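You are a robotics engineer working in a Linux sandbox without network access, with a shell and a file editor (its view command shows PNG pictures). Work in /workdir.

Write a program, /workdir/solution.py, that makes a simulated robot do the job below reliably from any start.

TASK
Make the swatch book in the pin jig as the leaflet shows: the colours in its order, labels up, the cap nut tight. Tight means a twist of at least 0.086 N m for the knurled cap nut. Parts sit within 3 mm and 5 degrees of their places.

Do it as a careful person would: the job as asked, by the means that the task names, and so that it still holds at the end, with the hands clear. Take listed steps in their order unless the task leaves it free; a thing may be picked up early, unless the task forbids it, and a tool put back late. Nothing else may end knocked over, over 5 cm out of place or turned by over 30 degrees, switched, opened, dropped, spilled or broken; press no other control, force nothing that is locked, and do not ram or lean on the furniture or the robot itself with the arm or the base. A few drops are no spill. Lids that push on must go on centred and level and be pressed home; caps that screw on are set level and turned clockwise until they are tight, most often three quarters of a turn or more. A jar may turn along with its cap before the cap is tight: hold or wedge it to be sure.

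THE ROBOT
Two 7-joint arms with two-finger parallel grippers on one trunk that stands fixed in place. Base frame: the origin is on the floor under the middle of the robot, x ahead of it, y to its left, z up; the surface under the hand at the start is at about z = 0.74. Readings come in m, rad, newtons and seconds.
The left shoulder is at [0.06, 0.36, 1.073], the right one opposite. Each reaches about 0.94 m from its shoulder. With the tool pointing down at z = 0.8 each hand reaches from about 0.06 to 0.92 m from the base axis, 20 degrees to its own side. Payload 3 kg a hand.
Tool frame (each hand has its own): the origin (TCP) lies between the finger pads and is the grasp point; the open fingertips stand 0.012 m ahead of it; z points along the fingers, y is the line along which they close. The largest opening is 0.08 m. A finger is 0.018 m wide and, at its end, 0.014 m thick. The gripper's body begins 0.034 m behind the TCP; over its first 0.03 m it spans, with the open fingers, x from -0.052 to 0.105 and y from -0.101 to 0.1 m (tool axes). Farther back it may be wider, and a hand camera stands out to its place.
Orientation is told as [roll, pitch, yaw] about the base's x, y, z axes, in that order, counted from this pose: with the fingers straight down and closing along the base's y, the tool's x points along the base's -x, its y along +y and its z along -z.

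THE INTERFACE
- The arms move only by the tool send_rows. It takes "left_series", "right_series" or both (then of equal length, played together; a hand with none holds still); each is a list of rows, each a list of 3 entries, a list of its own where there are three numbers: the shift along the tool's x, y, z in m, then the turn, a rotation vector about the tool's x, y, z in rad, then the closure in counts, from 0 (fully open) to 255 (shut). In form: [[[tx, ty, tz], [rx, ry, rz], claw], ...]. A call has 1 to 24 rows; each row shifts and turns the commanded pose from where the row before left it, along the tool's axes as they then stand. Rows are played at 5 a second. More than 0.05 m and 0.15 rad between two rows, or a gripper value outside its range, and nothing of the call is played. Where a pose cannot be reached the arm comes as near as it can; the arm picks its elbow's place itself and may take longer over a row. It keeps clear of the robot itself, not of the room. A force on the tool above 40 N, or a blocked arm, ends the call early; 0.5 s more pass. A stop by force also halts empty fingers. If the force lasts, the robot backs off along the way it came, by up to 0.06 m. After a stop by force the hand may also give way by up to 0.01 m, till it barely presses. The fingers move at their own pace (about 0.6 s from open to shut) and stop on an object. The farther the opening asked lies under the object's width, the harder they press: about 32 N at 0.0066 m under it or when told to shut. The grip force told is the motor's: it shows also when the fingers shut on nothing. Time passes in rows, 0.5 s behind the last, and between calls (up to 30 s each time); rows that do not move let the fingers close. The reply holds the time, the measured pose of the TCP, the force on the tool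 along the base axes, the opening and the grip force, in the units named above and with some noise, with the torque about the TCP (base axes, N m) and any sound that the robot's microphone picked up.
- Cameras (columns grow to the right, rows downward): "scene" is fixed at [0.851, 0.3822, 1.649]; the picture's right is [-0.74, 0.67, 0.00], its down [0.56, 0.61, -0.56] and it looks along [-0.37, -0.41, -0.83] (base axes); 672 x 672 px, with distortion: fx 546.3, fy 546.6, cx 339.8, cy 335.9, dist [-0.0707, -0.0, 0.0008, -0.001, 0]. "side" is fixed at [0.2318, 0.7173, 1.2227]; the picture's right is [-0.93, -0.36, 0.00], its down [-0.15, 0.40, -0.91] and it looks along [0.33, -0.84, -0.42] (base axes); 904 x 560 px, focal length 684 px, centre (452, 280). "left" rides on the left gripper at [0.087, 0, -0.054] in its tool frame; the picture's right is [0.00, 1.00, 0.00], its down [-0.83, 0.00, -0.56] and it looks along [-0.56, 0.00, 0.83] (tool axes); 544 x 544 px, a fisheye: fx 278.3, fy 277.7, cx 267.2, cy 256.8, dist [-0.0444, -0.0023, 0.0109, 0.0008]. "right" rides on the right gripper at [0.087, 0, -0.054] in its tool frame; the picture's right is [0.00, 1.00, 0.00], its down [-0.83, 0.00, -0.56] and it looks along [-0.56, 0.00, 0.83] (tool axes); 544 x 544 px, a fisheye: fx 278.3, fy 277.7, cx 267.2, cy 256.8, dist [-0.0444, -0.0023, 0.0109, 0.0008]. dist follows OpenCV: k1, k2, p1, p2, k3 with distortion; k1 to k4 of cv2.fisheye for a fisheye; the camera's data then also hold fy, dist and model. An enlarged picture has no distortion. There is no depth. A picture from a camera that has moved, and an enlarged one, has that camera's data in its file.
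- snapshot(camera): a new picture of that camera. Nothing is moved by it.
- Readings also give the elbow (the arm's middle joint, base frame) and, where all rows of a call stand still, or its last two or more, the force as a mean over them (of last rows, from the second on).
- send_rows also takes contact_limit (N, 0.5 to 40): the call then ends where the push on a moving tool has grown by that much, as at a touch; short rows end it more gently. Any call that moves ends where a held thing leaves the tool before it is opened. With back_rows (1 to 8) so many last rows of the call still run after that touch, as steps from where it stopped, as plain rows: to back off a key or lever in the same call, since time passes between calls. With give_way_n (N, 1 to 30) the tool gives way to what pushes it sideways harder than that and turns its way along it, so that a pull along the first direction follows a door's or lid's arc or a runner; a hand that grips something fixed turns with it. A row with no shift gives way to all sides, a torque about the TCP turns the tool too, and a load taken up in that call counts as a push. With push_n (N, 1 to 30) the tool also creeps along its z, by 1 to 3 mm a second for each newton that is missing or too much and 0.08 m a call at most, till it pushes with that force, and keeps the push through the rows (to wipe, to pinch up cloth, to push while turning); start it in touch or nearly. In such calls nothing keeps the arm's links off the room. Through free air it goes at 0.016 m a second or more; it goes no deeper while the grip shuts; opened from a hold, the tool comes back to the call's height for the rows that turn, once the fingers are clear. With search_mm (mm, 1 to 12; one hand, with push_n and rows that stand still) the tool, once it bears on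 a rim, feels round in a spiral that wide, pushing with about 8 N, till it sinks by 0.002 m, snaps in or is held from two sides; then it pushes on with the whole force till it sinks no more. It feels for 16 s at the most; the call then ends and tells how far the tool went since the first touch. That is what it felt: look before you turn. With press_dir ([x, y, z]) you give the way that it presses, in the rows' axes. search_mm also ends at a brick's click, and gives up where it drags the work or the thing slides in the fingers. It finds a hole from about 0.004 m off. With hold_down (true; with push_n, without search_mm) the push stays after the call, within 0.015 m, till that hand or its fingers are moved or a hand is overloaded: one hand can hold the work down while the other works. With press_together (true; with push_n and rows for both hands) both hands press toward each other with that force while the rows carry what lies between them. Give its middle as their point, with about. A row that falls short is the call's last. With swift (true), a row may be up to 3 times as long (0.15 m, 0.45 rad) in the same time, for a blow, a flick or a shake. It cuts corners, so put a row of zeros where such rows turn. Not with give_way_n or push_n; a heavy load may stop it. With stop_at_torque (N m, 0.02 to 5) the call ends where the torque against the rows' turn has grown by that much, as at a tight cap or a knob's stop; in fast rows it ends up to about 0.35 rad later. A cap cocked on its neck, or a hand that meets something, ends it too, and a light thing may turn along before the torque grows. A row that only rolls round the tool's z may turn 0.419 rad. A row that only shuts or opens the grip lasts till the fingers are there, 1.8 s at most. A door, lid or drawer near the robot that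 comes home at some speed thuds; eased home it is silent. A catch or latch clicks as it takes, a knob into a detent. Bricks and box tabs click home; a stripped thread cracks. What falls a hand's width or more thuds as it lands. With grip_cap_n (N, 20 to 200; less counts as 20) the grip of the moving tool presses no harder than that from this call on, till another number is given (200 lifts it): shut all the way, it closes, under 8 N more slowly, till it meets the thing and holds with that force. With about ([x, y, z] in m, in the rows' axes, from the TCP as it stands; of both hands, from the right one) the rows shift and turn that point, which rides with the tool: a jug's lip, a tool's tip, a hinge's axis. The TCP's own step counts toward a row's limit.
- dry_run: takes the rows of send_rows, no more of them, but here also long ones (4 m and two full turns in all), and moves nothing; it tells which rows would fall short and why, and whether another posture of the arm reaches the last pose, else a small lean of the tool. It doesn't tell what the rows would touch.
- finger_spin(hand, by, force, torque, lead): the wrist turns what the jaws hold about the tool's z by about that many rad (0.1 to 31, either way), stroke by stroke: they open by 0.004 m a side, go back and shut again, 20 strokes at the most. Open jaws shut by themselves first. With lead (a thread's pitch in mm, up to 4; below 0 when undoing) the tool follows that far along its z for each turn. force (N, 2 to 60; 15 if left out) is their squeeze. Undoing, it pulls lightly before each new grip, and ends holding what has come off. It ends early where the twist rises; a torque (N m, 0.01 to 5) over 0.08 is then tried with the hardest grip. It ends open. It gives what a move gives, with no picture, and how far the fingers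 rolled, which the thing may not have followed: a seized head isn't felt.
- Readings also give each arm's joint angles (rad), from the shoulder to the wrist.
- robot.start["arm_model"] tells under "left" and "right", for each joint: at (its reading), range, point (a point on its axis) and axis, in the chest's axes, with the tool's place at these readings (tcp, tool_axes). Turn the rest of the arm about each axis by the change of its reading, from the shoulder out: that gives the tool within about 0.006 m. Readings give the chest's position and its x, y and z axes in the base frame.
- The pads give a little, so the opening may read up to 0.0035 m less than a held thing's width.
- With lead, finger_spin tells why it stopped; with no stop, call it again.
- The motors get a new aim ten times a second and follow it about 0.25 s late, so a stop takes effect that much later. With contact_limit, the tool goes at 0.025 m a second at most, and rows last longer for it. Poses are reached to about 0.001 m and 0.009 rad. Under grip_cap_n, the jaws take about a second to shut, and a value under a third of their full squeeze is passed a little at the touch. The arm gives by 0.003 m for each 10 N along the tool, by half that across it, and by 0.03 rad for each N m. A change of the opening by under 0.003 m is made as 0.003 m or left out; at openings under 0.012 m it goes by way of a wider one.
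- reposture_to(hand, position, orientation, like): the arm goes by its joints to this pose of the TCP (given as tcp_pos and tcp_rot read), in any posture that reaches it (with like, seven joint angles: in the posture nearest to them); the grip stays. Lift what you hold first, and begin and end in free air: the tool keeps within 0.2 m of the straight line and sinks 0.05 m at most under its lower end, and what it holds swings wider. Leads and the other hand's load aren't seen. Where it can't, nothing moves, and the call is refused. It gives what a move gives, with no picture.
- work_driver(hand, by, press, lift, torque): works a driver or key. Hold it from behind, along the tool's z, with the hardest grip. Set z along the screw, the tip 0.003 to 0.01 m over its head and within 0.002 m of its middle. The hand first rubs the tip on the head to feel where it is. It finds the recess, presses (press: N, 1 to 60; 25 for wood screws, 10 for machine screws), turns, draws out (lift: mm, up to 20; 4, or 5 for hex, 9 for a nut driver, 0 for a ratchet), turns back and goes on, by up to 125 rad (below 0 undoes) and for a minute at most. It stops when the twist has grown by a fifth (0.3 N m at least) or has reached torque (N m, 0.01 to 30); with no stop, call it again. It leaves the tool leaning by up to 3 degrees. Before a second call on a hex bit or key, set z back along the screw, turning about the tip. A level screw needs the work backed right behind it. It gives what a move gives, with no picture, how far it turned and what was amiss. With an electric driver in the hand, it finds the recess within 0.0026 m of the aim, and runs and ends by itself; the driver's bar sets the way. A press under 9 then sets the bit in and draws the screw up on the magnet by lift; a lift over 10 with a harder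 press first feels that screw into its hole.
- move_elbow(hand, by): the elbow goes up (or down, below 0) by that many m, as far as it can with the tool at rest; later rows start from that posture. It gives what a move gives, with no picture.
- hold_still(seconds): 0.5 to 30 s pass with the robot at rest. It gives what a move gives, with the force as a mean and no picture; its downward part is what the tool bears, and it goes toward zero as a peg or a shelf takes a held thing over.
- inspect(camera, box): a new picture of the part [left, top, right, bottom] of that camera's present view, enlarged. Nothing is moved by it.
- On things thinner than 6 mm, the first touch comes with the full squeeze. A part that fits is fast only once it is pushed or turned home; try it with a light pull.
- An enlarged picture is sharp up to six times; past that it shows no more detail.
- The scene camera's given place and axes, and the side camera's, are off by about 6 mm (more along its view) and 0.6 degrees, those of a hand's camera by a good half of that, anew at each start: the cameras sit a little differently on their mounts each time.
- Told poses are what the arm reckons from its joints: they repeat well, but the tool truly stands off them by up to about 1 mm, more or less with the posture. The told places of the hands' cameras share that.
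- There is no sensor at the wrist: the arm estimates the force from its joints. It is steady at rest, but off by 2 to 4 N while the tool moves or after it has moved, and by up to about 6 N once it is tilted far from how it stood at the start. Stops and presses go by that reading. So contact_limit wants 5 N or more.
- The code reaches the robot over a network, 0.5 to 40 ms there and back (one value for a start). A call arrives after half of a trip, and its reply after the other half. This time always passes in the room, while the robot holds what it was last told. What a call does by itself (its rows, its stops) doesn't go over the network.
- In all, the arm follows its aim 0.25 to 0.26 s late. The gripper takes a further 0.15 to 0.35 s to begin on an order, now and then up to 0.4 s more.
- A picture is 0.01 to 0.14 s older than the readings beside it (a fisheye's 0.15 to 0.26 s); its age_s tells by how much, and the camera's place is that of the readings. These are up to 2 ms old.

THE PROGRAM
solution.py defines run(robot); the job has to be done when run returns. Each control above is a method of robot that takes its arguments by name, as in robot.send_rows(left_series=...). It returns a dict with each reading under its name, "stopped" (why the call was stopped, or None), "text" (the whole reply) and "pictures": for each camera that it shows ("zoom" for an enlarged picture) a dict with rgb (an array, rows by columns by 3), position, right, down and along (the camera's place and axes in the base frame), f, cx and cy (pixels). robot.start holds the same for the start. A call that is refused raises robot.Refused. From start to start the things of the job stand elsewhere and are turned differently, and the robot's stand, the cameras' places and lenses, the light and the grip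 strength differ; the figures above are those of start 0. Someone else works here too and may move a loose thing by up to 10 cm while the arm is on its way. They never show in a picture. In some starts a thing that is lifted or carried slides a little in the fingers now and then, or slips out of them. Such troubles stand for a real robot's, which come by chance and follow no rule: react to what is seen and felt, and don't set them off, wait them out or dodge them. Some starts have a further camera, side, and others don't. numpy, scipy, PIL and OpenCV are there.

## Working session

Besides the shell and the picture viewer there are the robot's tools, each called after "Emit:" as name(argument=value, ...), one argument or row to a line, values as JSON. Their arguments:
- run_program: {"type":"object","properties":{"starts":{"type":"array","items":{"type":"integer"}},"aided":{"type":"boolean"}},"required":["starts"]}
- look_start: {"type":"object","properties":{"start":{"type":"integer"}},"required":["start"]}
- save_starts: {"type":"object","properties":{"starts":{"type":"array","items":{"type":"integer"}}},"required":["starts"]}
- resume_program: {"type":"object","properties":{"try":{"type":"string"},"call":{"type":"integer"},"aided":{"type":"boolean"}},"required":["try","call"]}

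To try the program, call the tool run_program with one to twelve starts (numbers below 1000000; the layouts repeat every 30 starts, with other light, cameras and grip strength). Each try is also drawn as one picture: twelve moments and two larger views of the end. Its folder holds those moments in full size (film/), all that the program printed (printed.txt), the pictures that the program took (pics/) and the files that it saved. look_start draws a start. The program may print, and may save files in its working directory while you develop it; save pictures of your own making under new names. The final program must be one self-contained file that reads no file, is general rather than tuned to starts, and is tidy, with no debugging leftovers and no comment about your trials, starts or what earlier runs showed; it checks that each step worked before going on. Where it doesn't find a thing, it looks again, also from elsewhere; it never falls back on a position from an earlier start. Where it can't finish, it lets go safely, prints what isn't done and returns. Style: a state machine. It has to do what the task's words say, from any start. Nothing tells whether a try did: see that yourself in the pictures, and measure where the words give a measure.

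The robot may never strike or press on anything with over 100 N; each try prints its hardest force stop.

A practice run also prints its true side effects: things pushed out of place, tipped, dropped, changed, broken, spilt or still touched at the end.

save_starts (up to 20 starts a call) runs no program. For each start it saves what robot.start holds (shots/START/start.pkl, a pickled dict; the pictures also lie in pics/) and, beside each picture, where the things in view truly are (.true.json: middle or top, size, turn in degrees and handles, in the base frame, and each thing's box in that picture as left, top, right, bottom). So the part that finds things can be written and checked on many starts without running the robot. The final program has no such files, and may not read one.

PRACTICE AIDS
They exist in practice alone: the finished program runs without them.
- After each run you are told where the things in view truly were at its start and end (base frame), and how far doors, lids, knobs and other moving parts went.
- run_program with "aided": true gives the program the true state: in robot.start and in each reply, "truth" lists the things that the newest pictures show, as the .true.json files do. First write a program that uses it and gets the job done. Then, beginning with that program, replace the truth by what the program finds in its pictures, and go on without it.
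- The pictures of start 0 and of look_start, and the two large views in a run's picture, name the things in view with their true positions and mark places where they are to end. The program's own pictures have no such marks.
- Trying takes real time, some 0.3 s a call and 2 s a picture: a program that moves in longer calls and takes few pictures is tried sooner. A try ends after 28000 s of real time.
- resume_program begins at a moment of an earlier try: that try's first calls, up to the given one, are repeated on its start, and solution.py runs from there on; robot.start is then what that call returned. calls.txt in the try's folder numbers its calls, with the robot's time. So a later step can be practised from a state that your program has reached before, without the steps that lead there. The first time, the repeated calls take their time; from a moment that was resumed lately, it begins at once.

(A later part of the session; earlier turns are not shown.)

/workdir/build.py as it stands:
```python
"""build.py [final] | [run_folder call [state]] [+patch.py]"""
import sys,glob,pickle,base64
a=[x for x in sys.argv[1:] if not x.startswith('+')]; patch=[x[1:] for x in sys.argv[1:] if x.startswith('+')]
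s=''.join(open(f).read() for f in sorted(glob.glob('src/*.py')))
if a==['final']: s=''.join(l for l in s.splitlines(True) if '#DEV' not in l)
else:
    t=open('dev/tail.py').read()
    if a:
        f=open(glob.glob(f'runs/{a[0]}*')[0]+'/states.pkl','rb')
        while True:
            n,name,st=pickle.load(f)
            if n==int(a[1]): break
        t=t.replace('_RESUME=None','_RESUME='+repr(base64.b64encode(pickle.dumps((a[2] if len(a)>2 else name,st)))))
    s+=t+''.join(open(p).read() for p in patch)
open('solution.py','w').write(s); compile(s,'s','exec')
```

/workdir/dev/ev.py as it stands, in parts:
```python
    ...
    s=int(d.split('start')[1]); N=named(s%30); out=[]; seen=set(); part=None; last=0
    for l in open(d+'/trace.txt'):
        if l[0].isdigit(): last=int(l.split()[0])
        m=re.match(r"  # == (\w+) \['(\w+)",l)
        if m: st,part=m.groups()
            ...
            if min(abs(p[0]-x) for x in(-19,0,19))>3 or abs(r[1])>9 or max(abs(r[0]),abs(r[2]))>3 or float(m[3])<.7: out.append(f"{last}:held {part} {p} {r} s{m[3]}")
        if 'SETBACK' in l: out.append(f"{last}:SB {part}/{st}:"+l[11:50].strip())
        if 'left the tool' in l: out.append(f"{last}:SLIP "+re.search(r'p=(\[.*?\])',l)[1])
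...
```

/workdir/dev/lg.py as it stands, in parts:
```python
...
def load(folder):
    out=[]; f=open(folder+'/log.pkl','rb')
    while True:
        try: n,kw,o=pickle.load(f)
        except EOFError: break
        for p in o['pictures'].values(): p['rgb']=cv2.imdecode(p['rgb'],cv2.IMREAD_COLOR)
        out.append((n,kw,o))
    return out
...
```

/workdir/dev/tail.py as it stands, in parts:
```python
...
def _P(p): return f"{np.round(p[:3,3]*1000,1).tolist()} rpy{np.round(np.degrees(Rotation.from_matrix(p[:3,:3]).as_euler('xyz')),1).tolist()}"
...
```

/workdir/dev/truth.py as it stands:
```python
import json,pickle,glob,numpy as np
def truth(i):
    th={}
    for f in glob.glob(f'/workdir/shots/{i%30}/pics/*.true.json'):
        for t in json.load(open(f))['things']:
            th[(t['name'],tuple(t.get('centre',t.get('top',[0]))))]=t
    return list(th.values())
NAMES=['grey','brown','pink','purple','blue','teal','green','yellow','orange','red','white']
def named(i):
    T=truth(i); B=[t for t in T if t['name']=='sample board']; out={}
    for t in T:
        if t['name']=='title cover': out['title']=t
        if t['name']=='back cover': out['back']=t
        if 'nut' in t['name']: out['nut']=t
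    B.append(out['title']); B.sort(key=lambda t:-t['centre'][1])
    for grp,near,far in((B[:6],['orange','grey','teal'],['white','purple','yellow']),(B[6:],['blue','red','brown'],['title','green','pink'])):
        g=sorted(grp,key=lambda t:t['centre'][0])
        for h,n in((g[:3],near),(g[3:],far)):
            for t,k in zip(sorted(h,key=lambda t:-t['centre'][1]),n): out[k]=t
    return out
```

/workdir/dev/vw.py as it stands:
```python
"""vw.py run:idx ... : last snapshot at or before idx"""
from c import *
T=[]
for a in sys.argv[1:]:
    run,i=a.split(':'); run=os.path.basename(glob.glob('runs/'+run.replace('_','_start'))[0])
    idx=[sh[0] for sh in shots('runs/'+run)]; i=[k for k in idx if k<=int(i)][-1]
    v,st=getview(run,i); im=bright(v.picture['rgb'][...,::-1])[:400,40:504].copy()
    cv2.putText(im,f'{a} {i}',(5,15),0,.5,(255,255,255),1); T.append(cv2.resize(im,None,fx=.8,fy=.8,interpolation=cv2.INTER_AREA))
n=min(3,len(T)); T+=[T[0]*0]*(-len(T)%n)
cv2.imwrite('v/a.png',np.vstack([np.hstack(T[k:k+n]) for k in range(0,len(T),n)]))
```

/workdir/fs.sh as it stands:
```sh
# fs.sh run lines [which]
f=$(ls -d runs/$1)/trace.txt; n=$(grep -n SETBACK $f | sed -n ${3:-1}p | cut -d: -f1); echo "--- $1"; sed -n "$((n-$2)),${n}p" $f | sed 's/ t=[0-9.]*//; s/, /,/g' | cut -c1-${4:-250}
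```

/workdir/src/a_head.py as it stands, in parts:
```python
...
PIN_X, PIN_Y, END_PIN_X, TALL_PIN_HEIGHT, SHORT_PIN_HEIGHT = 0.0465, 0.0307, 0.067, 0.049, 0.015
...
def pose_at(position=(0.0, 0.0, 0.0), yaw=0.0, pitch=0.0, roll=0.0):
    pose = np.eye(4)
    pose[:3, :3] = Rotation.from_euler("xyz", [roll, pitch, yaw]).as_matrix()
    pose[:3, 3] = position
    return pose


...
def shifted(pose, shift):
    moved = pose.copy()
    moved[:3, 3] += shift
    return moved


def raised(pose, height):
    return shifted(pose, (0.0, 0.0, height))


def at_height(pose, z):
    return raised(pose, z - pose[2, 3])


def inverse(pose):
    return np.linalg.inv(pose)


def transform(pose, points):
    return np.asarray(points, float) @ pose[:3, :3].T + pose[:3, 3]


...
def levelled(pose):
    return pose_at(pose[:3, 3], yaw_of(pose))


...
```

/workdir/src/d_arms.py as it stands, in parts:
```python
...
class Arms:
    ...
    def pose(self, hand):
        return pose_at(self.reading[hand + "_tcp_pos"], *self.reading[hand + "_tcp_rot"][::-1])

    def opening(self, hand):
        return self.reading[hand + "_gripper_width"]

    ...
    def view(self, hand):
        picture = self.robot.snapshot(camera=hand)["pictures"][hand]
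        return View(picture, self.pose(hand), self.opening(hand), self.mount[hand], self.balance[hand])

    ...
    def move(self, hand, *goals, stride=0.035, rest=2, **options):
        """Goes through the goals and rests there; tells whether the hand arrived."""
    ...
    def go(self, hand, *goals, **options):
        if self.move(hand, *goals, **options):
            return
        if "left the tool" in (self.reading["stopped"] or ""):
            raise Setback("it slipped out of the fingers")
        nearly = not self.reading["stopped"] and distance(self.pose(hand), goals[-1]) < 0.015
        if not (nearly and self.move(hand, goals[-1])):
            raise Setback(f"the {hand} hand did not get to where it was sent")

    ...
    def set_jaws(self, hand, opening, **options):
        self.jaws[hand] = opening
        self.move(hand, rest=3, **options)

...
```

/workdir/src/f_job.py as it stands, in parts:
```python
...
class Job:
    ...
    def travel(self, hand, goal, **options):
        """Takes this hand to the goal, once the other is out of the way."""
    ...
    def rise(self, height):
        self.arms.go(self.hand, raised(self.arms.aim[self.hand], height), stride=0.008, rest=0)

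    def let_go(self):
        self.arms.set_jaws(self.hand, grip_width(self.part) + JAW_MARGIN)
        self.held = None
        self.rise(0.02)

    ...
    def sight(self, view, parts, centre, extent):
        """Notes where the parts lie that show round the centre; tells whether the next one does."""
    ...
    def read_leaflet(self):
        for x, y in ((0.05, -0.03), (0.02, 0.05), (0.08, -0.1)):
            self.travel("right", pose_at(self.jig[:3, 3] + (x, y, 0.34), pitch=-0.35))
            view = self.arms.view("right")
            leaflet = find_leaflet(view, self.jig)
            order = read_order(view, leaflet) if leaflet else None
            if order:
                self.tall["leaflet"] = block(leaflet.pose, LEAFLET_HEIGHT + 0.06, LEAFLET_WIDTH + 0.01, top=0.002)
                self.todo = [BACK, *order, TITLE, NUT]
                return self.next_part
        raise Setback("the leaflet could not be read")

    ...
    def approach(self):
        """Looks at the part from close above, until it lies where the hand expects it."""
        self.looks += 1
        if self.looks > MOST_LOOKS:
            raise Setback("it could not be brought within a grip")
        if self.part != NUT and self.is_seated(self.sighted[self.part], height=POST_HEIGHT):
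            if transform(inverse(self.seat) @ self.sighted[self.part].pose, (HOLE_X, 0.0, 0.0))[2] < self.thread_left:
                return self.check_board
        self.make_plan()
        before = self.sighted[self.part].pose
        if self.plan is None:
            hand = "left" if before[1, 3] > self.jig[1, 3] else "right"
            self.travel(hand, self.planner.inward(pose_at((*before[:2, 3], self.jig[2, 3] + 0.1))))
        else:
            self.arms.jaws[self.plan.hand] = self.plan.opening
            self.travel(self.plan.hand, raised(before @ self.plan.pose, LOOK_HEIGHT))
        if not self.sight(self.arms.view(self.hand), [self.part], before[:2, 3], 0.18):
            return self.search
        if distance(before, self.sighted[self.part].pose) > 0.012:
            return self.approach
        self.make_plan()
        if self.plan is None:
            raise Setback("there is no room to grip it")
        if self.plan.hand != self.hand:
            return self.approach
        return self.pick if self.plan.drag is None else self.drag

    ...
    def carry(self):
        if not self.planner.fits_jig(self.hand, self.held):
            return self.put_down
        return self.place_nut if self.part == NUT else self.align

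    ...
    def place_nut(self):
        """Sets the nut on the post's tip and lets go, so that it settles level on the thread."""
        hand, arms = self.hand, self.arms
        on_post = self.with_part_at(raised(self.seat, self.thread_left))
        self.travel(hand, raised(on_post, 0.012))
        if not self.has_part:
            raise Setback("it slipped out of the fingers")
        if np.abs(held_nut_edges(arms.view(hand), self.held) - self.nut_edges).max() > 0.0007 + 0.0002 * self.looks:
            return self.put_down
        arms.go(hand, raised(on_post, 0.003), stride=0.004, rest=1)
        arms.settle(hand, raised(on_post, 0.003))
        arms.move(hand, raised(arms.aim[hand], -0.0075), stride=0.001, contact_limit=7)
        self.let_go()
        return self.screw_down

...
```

```bash
cd /workdir && cat > dev/dr.py <<'E'
"""dr.py run_start [part]: the story of each drop, short"""
import sys,re,glob,numpy as np
def I(s): return re.sub(r'-?\d+\.\d+',lambda m:str(round(float(m[0]))),s).replace(', ',',').replace(' rpy','')
for a in sys.argv[1:]:
  a,_,only=a.partition(':')
  for d in sorted(glob.glob('runs/'+a.replace('_','_start')+('' if '_' in a else '*'))):
    out={}; on=False; last=0; plan=''
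    for l in open(d+'/trace.txt'):
        if l[0].isdigit(): last=int(l.split()[0])
        m=re.match(r"  # == (\w+) \['(\w+)",l)
        if m:
            st,part=m.groups()
            if st=='next_part': on=False
            if on and st in('drag','pick'): out[part].append(f"{last}:{st} {plan}")
            if on and st in('put_down','check_board','screw_down'): out[part].append(st[:5])
        if '# DROP' in l or 'left the tool' in l and not on: on=True; out[part]=[]
        m=re.match(r"  # plan (\[.*?\] rpy\[.*?\]) (?:NONE|(\w)\w+ (\[.*?\] rpy\[.*?\]) (\S+) (.*))",l)
        if m: plan=I(m[1])+(f" {m[2]}{I(m[3])}"+('' if m[5]=='None' else '>'+','.join(str(round(1000*float(x))) for x in m[5].strip('[]').split()[:2])) if m[2] else ' NONE')
        if on and 'SETBACK' in l and 'dropped' not in l: out[part].append(f"{last}:SB "+l[12:32].strip()+(' '+plan if 'no room' in l else ''))
    print(d[5:],'easy:',[p[:3] for p,o in out.items() if len(o)<=2 and not any('SB' in x for x in o)])
    for p,o in out.items():
        if (p==only if only else len(o)>2 or any('SB' in x for x in o)): print('  ',p,' | '.join(o if only else o[:6]+['...']*(len(o)>6)))
E
python dev/dr.py 022; python dev/vw.py 022_60:112 022_67:744 022_68:412 022_72:154
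```

```text
022_start60 easy: ['bac']
   grey 79:SB there is no room to [-21,61,0][-10,-1,-6] NONE | 87:SB there is no room to [-21,61,0][-10,-1,-6] NONE | 95:SB there is no room to [-21,61,0][-10,-1,-6] NONE | 103:SB there is no room to [-21,61,0][-10,-1,-6] NONE | 111:SB there is no room to [-21,61,0][-10,-1,-6] NONE
022_start67 easy: ['bac', 'blu', 'tea', 'yel', 'ora']
   grey 91:drag [-102,224,8][0,0,1] l[0,0,15][0,0,-90]>64,-61 | 101:pick [-61,184,8][0,9,1] l[-57,0,7][0,-8,0] | put_d | 116:pick [-110,244,13][16,0,2] l[19,0,5][0,0,0] | 119:SB the fingers did not | 127:pick [-110,248,8][0,0,3] l[-10,0,5][0,0,0] | ...
   brown 163:pick [-68,-170,11][0,0,-5] r[57,0,5][0,0,0] | put_d | 173:pick [-98,-292,10][5,0,-6] r[19,0,5][0,0,0] | check
   pink 205:drag [8,-76,1][-16,0,-2] l[0,-12,14][0,16,-90]>104,-4 | 216:drag [63,-79,-6][0,0,-2] l[0,0,15][0,0,-90]>48,-2 | 229:drag [89,-82,-6][0,0,-2] l[0,0,15][0,0,-90]>24,-1 | 240:pick [102,-81,-6][0,0,-3] r[57,0,7][0,-8,0] | put_d | 250:pick [57,-308,8][0,0,-8] r[19,0,5][0,0,0] | ...
   purple 280:drag [4,65,-1][-10,0,-1] r[0,12,15][0,-10,90]>56,-2 | 291:pick [37,64,-1][-10,0,0] l[57,0,2][12,0,0] | 295:SB it slipped out of th | 303:pick [37,66,-1][-10,0,1] l[57,0,4][6,0,0] | 307:SB it slipped out of th | 315:pick [37,69,-1][-10,0,2] l[57,0,4][6,0,0] | ...
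   green 444:drag [11,-82,3][-14,2,1] l[0,-4,15][2,14,-90]>96,2 | 455:drag [52,-82,-6][0,0,-3] l[0,0,15][0,0,-90]>56,-3 | 467:drag [80,-84,-6][0,0,-3] l[0,0,15][0,0,-90]>32,-2 | 478:drag [93,-85,-6][0,0,-4] l[0,0,15][0,0,-90]>16,-1 | 486:pick [100,-85,-6][0,0,-4] r[57,0,7][0,-8,0] | put_d | ...
   red 617:pick [-83,-210,8][0,0,-7] r[10,0,5][0,0,0] | 628:SB it caught on the pos | put_d | 634:pick [-84,-212,8][0,0,-7] r[10,0,5][0,0,0] | check
   white 675:drag [13,115,4][21,0,-2] l[0,20,14][0,-21,-90]>38,-41 | 682:pick [51,74,2][16,0,0] l[57,0,2][-12,0,0] | 684:SB the fingers did not | 691:drag [51,74,3][16,0,-1] r[0,4,14][0,16,90]>40,-1 | 702:pick [81,78,2][16,0,0] l[48,0,2][-12,0,0] | 704:SB the fingers did not | ...
022_start68 easy: ['bac']
   grey 73:pick [-96,180,11][-1,0,2] l[48,0,5][0,-8,0] | put_d | 83:pick [-127,240,8][0,0,2] l[19,0,5][0,0,0] | check
   brown 112:drag [-47,-72,2][-18,0,-2] r[0,-20,14][0,-18,90]>-46,-44 | 122:pick [-80,-104,9][-1,-12,0] r[48,0,7][0,-4,0] | put_d | 132:pick [-127,-285,8][0,0,-3] r[19,0,5][0,0,0] | check
   pink 230:SB it could not be brou | 278:SB it could not be brou | 331:SB it could not be brou | 347:SB there is no room to [4,-48,11][69,2,-3] NONE | 411:SB it could not be brou
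022_start72 easy: ['bac']
   grey 71:pick [-80,147,11][0,0,1] l[38,0,5][0,0,0] | put_d | 81:pick [-124,230,8][0,0,1] l[19,0,5][0,0,0] | check
   brown 118:drag [-40,-75,1][-16,0,0] l[0,-4,14][0,16,-90]>-112,0 | 129:SB there is no room to [-97,-79,-6][0,0,4] NONE | 135:SB there is no room to [-97,-78,-6][0,0,4] NONE | 141:SB there is no room to [-97,-78,-6][0,0,4] NONE | 147:SB there is no room to [-97,-78,-6][0,0,4] NONE | 153:SB there is no room to [-97,-78,-6][0,0,4] NONE
```

View /workdir/v/a.png

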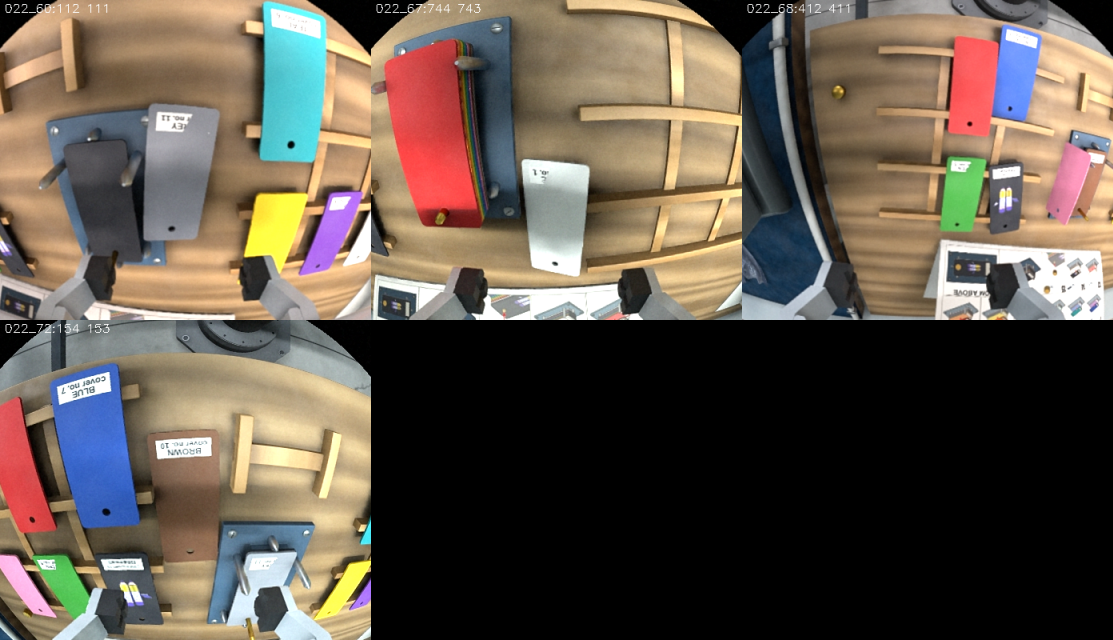

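```bash
cd /workdir && cat > dev/p_probe.py <<'E'

def _patch(job,R):
    def s():
        a=job.arms; h='right'; job.hand=h; pin=transform(job.jig,(-PIN_X,-PIN_Y,TALL_PIN_HEIGHT)); a.jaws[h]=.02
        job.travel(h,pose_at(pin+(0,-.06,0)))
        for y,xs in ((.06,(-.045,-.035,-.03,-.025,-.02,-.01,0,.01,.02,.025,.03,.035,.045)),(.09,(0,.02)),(.1,(0,)),(.04,(0,)),(.036,(0,)),(.032,(0,))):
            o=[]
            for x in xs:
                p=pose_at(pin+(-x,-y,-.018 if y>.05 else 0)); a.go(h,p,stride=.01)
                a.move(h,at_height(p,.7535 if y>.05 else .761),stride=.001,contact_limit=5)
                o.append(f"{x*1000:.0f}:{(pin[2]-a.pose(h)[2,3])*1000:.1f}{'' if a.reading['stopped'] else '-'}")
                a.go(h,p,stride=.01,rest=0)
            print(y,' '.join(o))
    job.approach=s
E
grep -n "== approach" -B3 runs/022_start60/trace.txt | head -5 | cut -c1-80
```

```text
39-27 send r  t=45.1 p=[677.5,-100.3,1088.8] r=[0.005,-0.351,-0.007] w=0.08 g=0.
40-28 snap r 
41-  # == next_part ['back cover']
42:  # == approach ['back cover']
--
```

```bash
cd /workdir && awk '/^(292|293|294|295|304|305|306|307|683|684|685|703|704|705) /' runs/022_start67/trace.txt | sed 's/ t=[0-9.]*//; s/ q=\[[^]]*\]//' | cut -c1-210
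```

```text
292 send l  p=[572.1,-7.0,799.3] r=[0.016,-0.002,-0.012] w=0.0656 g=0.1 F=[0.3,0.2,1.6]
293 send l {'contact_limit': 7} p=[572.3,-7.5,752.7] r=[0.009,-0.002,-0.014] w=0.0656 g=0.1 F=[0.5,-1.0,1.4] !! ["stopped in row 18 (left hand): the force on the tool changed by as much as was asked; the comman
294 send l {'grip_cap_n': 20} p=[572.2,-7.6,752.7] r=[0.009,-0.002,-0.014] w=0.0505 g=12.9 F=[0.8,-1.2,1.1]
295 send l  p=[572.2,-7.6,764.7] r=[0.009,-0.003,-0.014] w=0.0451 g=0.1 F=[1.0,-0.2,0.7] !! ['stopped in row 2 (left hand): the held thing left the tool; the commanded pose is now the measured one']
304 send l  p=[572.6,-2.5,801.4] r=[-0.077,0.002,0.014] w=0.0659 g=0.1 F=[0.9,0.1,0.2]
305 send l {'contact_limit': 7} p=[572.6,-2.8,755.9] r=[-0.075,0.001,0.016] w=0.0659 g=0.2 F=[0.5,-0.2,0.8] !! ["stopped in row 18 (left hand): the force on the tool changed by as much as was asked; the command
306 send l {'grip_cap_n': 20} p=[572.7,-2.6,756.2] r=[-0.075,0.0,0.016] w=0.051 g=15.6 F=[0.3,0.1,1.5]
307 send l  p=[572.6,-2.9,766.7] r=[-0.077,0.0,0.016] w=0.0446 g=0.0 F=[1.8,-0.4,-0.3] !! ['stopped in row 2 (left hand): the held thing left the tool; the commanded pose is now the measured one']
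683 send l  p=[586.0,3.4,800.5] r=[0.091,-0.002,-0.01] w=0.0656 g=0.1 F=[1.8,-0.3,0.9]
684 send l {'contact_limit': 7} p=[586.6,2.0,763.3] r=[0.093,-0.002,-0.01] w=0.0656 g=0.0 F=[1.9,0.2,1.9] !! ["stopped in row 16 (left hand): the force on the tool changed by as much as was asked; the commanded
685 send l  p=[585.8,2.8,763.3] r=[0.091,-0.002,-0.01] w=0.0659 g=0.1 F=[1.7,-0.2,1.3]
703 send l  p=[606.9,7.4,801.1] r=[0.079,0.0,-0.004] w=0.0656 g=0.0 F=[1.1,0.3,-0.1]
704 send l {'contact_limit': 7} p=[606.8,7.3,763.6] r=[0.079,0.0,-0.004] w=0.0656 g=0.0 F=[0.8,-1.3,1.7] !! ["stopped in row 16 (left hand): the force on the tool changed by as much as was asked; the commanded 
705 send l  p=[606.8,7.4,763.7] r=[0.079,0.0,-0.004] w=0.0656 g=0.0 F=[0.7,-1.3,1.3]
```

```bash
cd /workdir && python build.py 022_start60 28 +dev/p_probe.py
```

```text
(no output)
```

Emit:
resume_program(
  try="022_start60",
  call=28,
)

```text
start 60: the program ran to its end; ended at 204 s after 68 calls; force stops 0; side effects: none; picture: runs/023_start60/film.png
truly, at the start (base frame, m): back cover middle [0.51, -0.211, 0.775], turned 39.0 degrees; sample board middle [0.514, 0.159, 0.755], turned -87.0 degrees; sample board middle [0.54, -0.417, 0.755], turned -87.0 degrees; sample board middle [0.696, -0.409, 0.755], turned -89.0 degrees; sample board middle [0.67, 0.167, 0.755], turned -86.0 degrees; sample board middle [0.532, -0.253, 0.755], turned -88.0 degrees; sample board middle [0.518, 0.077, 0.755], turned -88.0 degrees; sample board middle [0.692, -0.328, 0.755], turned -86.0 degrees; sample board middle [0.674, 0.085, 0.755], turned -88.0 degrees; sample board middle [0.51, 0.241, 0.755], turned -87.0 degrees; sample board middle [0.536, -0.335, 0.755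], turned -87.0 degrees; sample board middle [0.665, 0.249, 0.755], turned -88.0 degrees; title cover middle [0.688, -0.246, 0.755], turned -87.0 degrees; knurled cap nut middle [0.44, -0.324, 0.746], turned 71.0 degrees; stitcher flywheel middle [0.59, -0.588, 1.195], turned to -0.0 degrees (shut 0.0, open 360.0); stitcher driver middle [0.484, -0.686, 1.034], slid to -0.0 (shut 0.0, open 0.028)
truly, at the end (base frame, m): back cover middle [0.51, -0.211, 0.775], turned 39.0 degrees; sample board middle [0.514, 0.159, 0.755], turned -87.0 degrees; sample board middle [0.54, -0.417, 0.755], turned -87.0 degrees; sample board middle [0.696, -0.409, 0.755], turned -89.0 degrees; sample board middle [0.67, 0.167, 0.755], turned -86.0 degrees; sample board middle [0.532, -0.253, 0.755], turned -88.0 degrees; sample board middle [0.518, 0.077, 0.755], turned -88.0 degrees; sample board middle [0.692, -0.328, 0.755], turned -86.0 degrees; sample board middle [0.674, 0.085, 0.755], turned -88.0 degrees; sample board middle [0.51, 0.241, 0.755], turned -87.0 degrees; sample board middle [0.536, -0.335, 0.755], turned -87.0 degrees; sample board middle [0.665, 0.249, 0.755], turned -88.0 degrees; title cover middle [0.688, -0.246, 0.755], turned -87.0 degrees; knurled cap nut middle [0.44, -0.324, 0.746], turned 71.0 degrees; cover rest middle [0.496, -0.126, 0.747], turned -87.0 degrees; drying rack middle [0.614, -0.331, 0.747], turned -87.0 degrees
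truly, parts that move: stitcher flywheel turns from 0 (shut) to 360 (open) degrees: -0 at the start, -0 to -0 on the way, -0 at the end; stitcher driver slides from 0 (shut) to 28 (open) mm: -0 at the start, -0 to -0 on the way, -0 at the end
0.06 -45:44.3- -35:43.8- -30:44.2- -25:44.7- -20:42.5- -10:35.2 0:35.6 10:35.1 20:40.1 25:44.2- 30:44.6- 35:44.5- 45:43.8-
0.09 0:30.9 20:31.0
0.1 0:28.4
0.04 0:35.0-
0.036 0:23.7
0.032 0:18.2
```

```bash
cd /workdir && python dev/dr.py 022_67:purple 022_67:green | cut -c1-1500; cat > dev/tr.py <<'E'
"""tr.py run from to near_x near_y : true poses over time of things that changed"""
from c import *
d='runs/'+sys.argv[1].replace('_','_start'); a,b=int(sys.argv[2]),int(sys.argv[3]); known=[]
for i,(n,k,o) in enumerate(load(d)):
    T=o.get('truth') or []
    if isinstance(T,dict): T=[t for v in T.values() for t in v]
    for t in T:
        if 'centre' not in t: continue
        key=np.r_[t['centre'],t.get('yaw',0)/1000,t.get('tilt',0)/1000]
        if not any(np.abs(key-q).max()<.003 for q in known):
            known.append(key)
            if a<=i<=b: print(i,t['name'][:8],np.int32(key*1000),end='; ')
E
python dev/tr.py 022_67 430 520 | tr -s ' '
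```

```text
022_start67 easy: ['bac', 'blu', 'tea', 'yel', 'ora']
   purple 280:drag [4,65,-1][-10,0,-1] r[0,12,15][0,-10,90]>56,-2 | 291:pick [37,64,-1][-10,0,0] l[57,0,2][12,0,0] | 295:SB it slipped out of th | 303:pick [37,66,-1][-10,0,1] l[57,0,4][6,0,0] | 307:SB it slipped out of th | 315:pick [37,69,-1][-10,0,2] l[57,0,4][6,0,0] | 319:SB it slipped out of th | 327:pick [36,69,-1][-7,0,3] l[57,0,4][6,0,0] | put_d | 337:pick [56,252,8][0,0,11] l[0,0,5][0,0,0] | check
022_start67 easy: ['bac', 'blu', 'tea', 'yel', 'ora']
   green 444:drag [11,-82,3][-14,2,1] l[0,-4,15][2,14,-90]>96,2 | 455:drag [52,-82,-6][0,0,-3] l[0,0,15][0,0,-90]>56,-3 | 467:drag [80,-84,-6][0,0,-3] l[0,0,15][0,0,-90]>32,-2 | 478:drag [93,-85,-6][0,0,-4] l[0,0,15][0,0,-90]>16,-1 | 486:pick [100,-85,-6][0,0,-4] r[57,0,7][0,-8,0] | put_d | 494:SB it could not be brou | 500:pick [66,-230,8][0,0,-6] r[-10,0,5][0,0,0] | check
434 sample b [ 543 -301 755 -96 0]; 435 sample b [ 543 -301 776 -96 0]; 436 sample b [ 489 -152 750 91 165]; 448 sample b [ 530 -151 741 87 180]; 448 sample b [ 392 -281 755 -97 0]; 448 title co [ 558 -221 755 -98 0]; 448 drying r [ 469 -292 747 -98 0]; 459 sample b [ 558 -154 741 87 180]; 471 sample b [ 571 -155 741 86 180]; 482 sample b [ 577 -156 741 86 180]; 490 sample b [ 578 -157 761 86 180]; 491 sample b [ 543 -300 775 84 180]; 492 sample b [ 543 -301 755 84 180]; 505 sample b [477 -70 810 90 180]; 507 sample b [477 -69 801 90 180]; 514 sample b [478 -70 792 90 180]; 516 sample b [477 -70 780 90 179]; 517 sample b [477 -70 776 90 180]; 
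```

```bash
cd /workdir && awk '/^(242|243|244|488|489|490|329|330|331) /' runs/022_start67/trace.txt | sed 's/ t=[0-9.]*//; s/ q=\[[^]]*\]//' | cut -c1-130; cat > dev/p_x.py <<'E'

def _patch(job,R):
    def s():
        a=job.arms; h='left'
        def look():
            p=job.sighted[job.part].pose; a.jaws[h]=.066
            job.travel(h,pose_at((p[0,3]+.02,p[1,3],.83))); job.sight(a.view(h),[job.part],p[:2,3],.15); p=job.sighted[job.part].pose
            print('at',_P(inverse(job.jig)@p).replace(' ','')); return p
        p=look()
        g=at_height(levelled(p)@pose_at((-.0625-.014-.006,0,0),-np.pi/2),.7555); a.jaws[h]=0
        job.travel(h,raised(g,.05)); a.move(h,g,stride=.003,contact_limit=7); a.move(h,shifted(g,(.03,0,0)),stride=.004,contact_limit=7); print('push',a.reading['stopped']); job.rise(.03)
        for x,share,push in ((.035,0,0),(.035,0,8),(.035,.5,8),(.035,1,8),(.05,0,8),(.05,.5,8),(.05,1,8)):
            p=look(); roll=np.arcsin(p[2,1])
            g=at_height(levelled(p)@pose_at((x,0,0),roll=share*roll),.75); g=shifted(g,(0,.005*-roll*share,0))
            a.go(h,raised(g,.06),raised(g,.02),stride=.015); a.move(h,g,stride=.002,contact_limit=7); z0=a.pose(h)[2,3]
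            if push: a.move(h,rest=5,push_n=push)
            z1=a.pose(h)[2,3]
            a.set_jaws(h,.046,grip_cap_n=20); w=a.opening(h); q=a.aim[h]; f=a.reading[h+'_ft_force'][2]
            a.move(h,raised(q,.02),stride=.004,rest=5)
            print(x,share,push,f"z {z0*1000:.1f} {z1*1000:.1f} F{f} w{w} ->",a.opening(h),job.has_part)
            if job.has_part: a.move(h,raised(q,.003),stride=.003,contact_limit=7)
            job.let_go()
    job.pick=s
E
python build.py 022_start67 291 +dev/p_x.py
```

```text
242 send r {'contact_limit': 7} p=[634.4,-154.7,753.3] r=[0.0,-0.14,-0.054] w=0.0656 g=0.3 F=[-2.0,1.8,0.4] !! ["stopped in row 18
243 send r {'grip_cap_n': 20} p=[634.2,-154.8,753.3] r=[0.0,-0.14,-0.054] w=0.0516 g=14.1 F=[-1.7,2.0,-0.5]
244 send r  p=[634.5,-154.6,772.9] r=[0.0,-0.14,-0.054] w=0.0516 g=14.1 F=[-2.0,2.6,-2.5]
329 send l {'contact_limit': 7} p=[570.8,2.3,753.4] r=[-0.023,0.008,0.058] w=0.0659 g=0.0 F=[-0.6,0.9,4.5]
330 send l {'grip_cap_n': 20} p=[571.4,3.1,753.4] r=[-0.024,0.005,0.058] w=0.051 g=14.5 F=[1.3,2.2,4.4]
331 send l  p=[570.2,2.2,771.2] r=[-0.028,0.007,0.056] w=0.051 g=14.5 F=[1.2,-0.9,1.2]
488 send r {'contact_limit': 7} p=[635.1,-160.0,753.3] r=[0.0,-0.14,-0.07] w=0.0662 g=0.0 F=[-1.7,1.6,0.3] !! ["stopped in row 18 
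489 send r {'grip_cap_n': 20} p=[635.1,-160.0,753.3] r=[0.0,-0.141,-0.07] w=0.0516 g=14.1 F=[-1.7,1.4,-0.3]
490 send r  p=[635.5,-160.4,773.3] r=[0.0,-0.14,-0.07] w=0.0516 g=13.7 F=[-3.2,1.4,-1.9]
```

Emit:
resume_program(
  try="022_start67",
  call=291,
)

```text
start 67: the program ran to its end; ended at 714 s after 75 calls; force stops 0; side effects: none; picture: runs/024_start67/film.png
truly, at the start (base frame, m): back cover middle [0.337, -0.34, 0.776], turned 170.0 degrees; sample board middle [0.368, 0.175, 0.755], turned -88.0 degrees; sample board middle [0.378, -0.361, 0.755], turned -96.0 degrees; sample board middle [0.533, -0.38, 0.755], turned -98.0 degrees; sample board middle [0.524, 0.18, 0.755], turned -87.0 degrees; sample board middle [0.398, -0.199, 0.755], turned -97.0 degrees; sample board middle [0.37, 0.093, 0.755], turned -89.0 degrees; sample board middle [0.543, -0.298, 0.755], turned -96.0 degrees; sample board middle [0.526, 0.098, 0.755], turned -89.0 degrees; sample board middle [0.366, 0.257, 0.755], turned -88.0 degrees; sample board middle [0.388, -0.28, 0.755], turned -96.0 degrees; sample board middle [0.522, 0.262, 0.755], turned -89.0 degrees; title cover middle [0.553, -0.217, 0.755], turned -97.0 degrees; knurled cap nut middle [0.649, -0.434, 0.746], turned 12.0 degrees; stitcher flywheel middle [0.44, -0.588, 1.195], turned to -0.0 degrees (shut 0.0, open 360.0); punched section middle [0.531, 0.38, 0.829], turned -90.0 degrees
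truly, at the end (base frame, m): back cover middle [0.478, -0.07, 0.778], turned -90.0 degrees; sample board middle [0.478, -0.07, 0.762], turned -90.0 degrees; sample board middle [0.477, -0.069, 0.764], turned -90.0 degrees; sample board middle [0.478, -0.07, 0.767], turned -89.0 degrees; sample board middle [0.53, -0.007, 0.746], turned -88.0 degrees; sample board middle [0.398, -0.2, 0.755], turned -97.0 degrees; sample board middle [0.393, 0.061, 0.755], turned -89.0 degrees; sample board middle [0.543, -0.3, 0.755], turned -96.0 degrees; sample board middle [0.543, 0.094, 0.755], turned -89.0 degrees; sample board middle [0.366, 0.258, 0.755], turned -88.0 degrees; sample board middle [0.388, -0.281, 0.755], turned -96.0 degrees; sample board middle [0.522, 0.262, 0.755], turned -89.0 degrees; title cover middle [0.553, -0.219, 0.755], turned -97.0 degrees; knurled cap nut middle [0.649, -0.434, 0.746], turned 12.0 degrees; leaflet middle [0.773, -0.081, 0.873], turned -86.0 degrees; drying rack middle [0.446, 0.178, 0.747], turned -88.0 degrees
truly, parts that move: stitcher flywheel turns from 0 (shut) to 360 (open) degrees: -0 at the start, -0 to -0 on the way, -0 at the end
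at [37.0,64.0,-0.7]rpy[-10.6,-0.1,-0.3]
push None
at [61.2,65.5,-1.1]rpy[-10.1,0.3,-0.1]
0.035 0 0 z 752.3 752.3 F4.4 w0.0508 -> 0.0508 True
at [59.5,66.0,-0.8]rpy[-10.3,0.0,-0.1]
0.035 0 8 z 752.4 752.4 F6.5 w0.0505 -> 0.0505 True
at [59.8,66.4,-1.1]rpy[-10.1,-0.0,-0.4]
0.035 0.5 8 z 756.6 756.2 F7.8 w0.0516 -> 0.0516 True
at [57.8,65.8,-0.8]rpy[-10.1,0.2,0.3]
0.035 1 8 z 760.4 759.9 F8.0 w0.0513 -> 0.0513 True
at [57.0,64.5,-0.7]rpy[-10.5,0.0,0.2]
0.05 0 8 z 752.3 752.3 F9.3 w0.051 -> 0.0508 True
at [55.0,64.1,-0.4]rpy[-10.5,0.1,0.5]
0.05 0.5 8 z 756.4 756.2 F8.0 w0.0516 -> 0.0516 True
at [53.1,62.8,-0.5]rpy[-10.3,0.4,1.7]
0.05 1 8 z 760.5 760.3 F4.8 w0.0462 -> 0.0459 False
```

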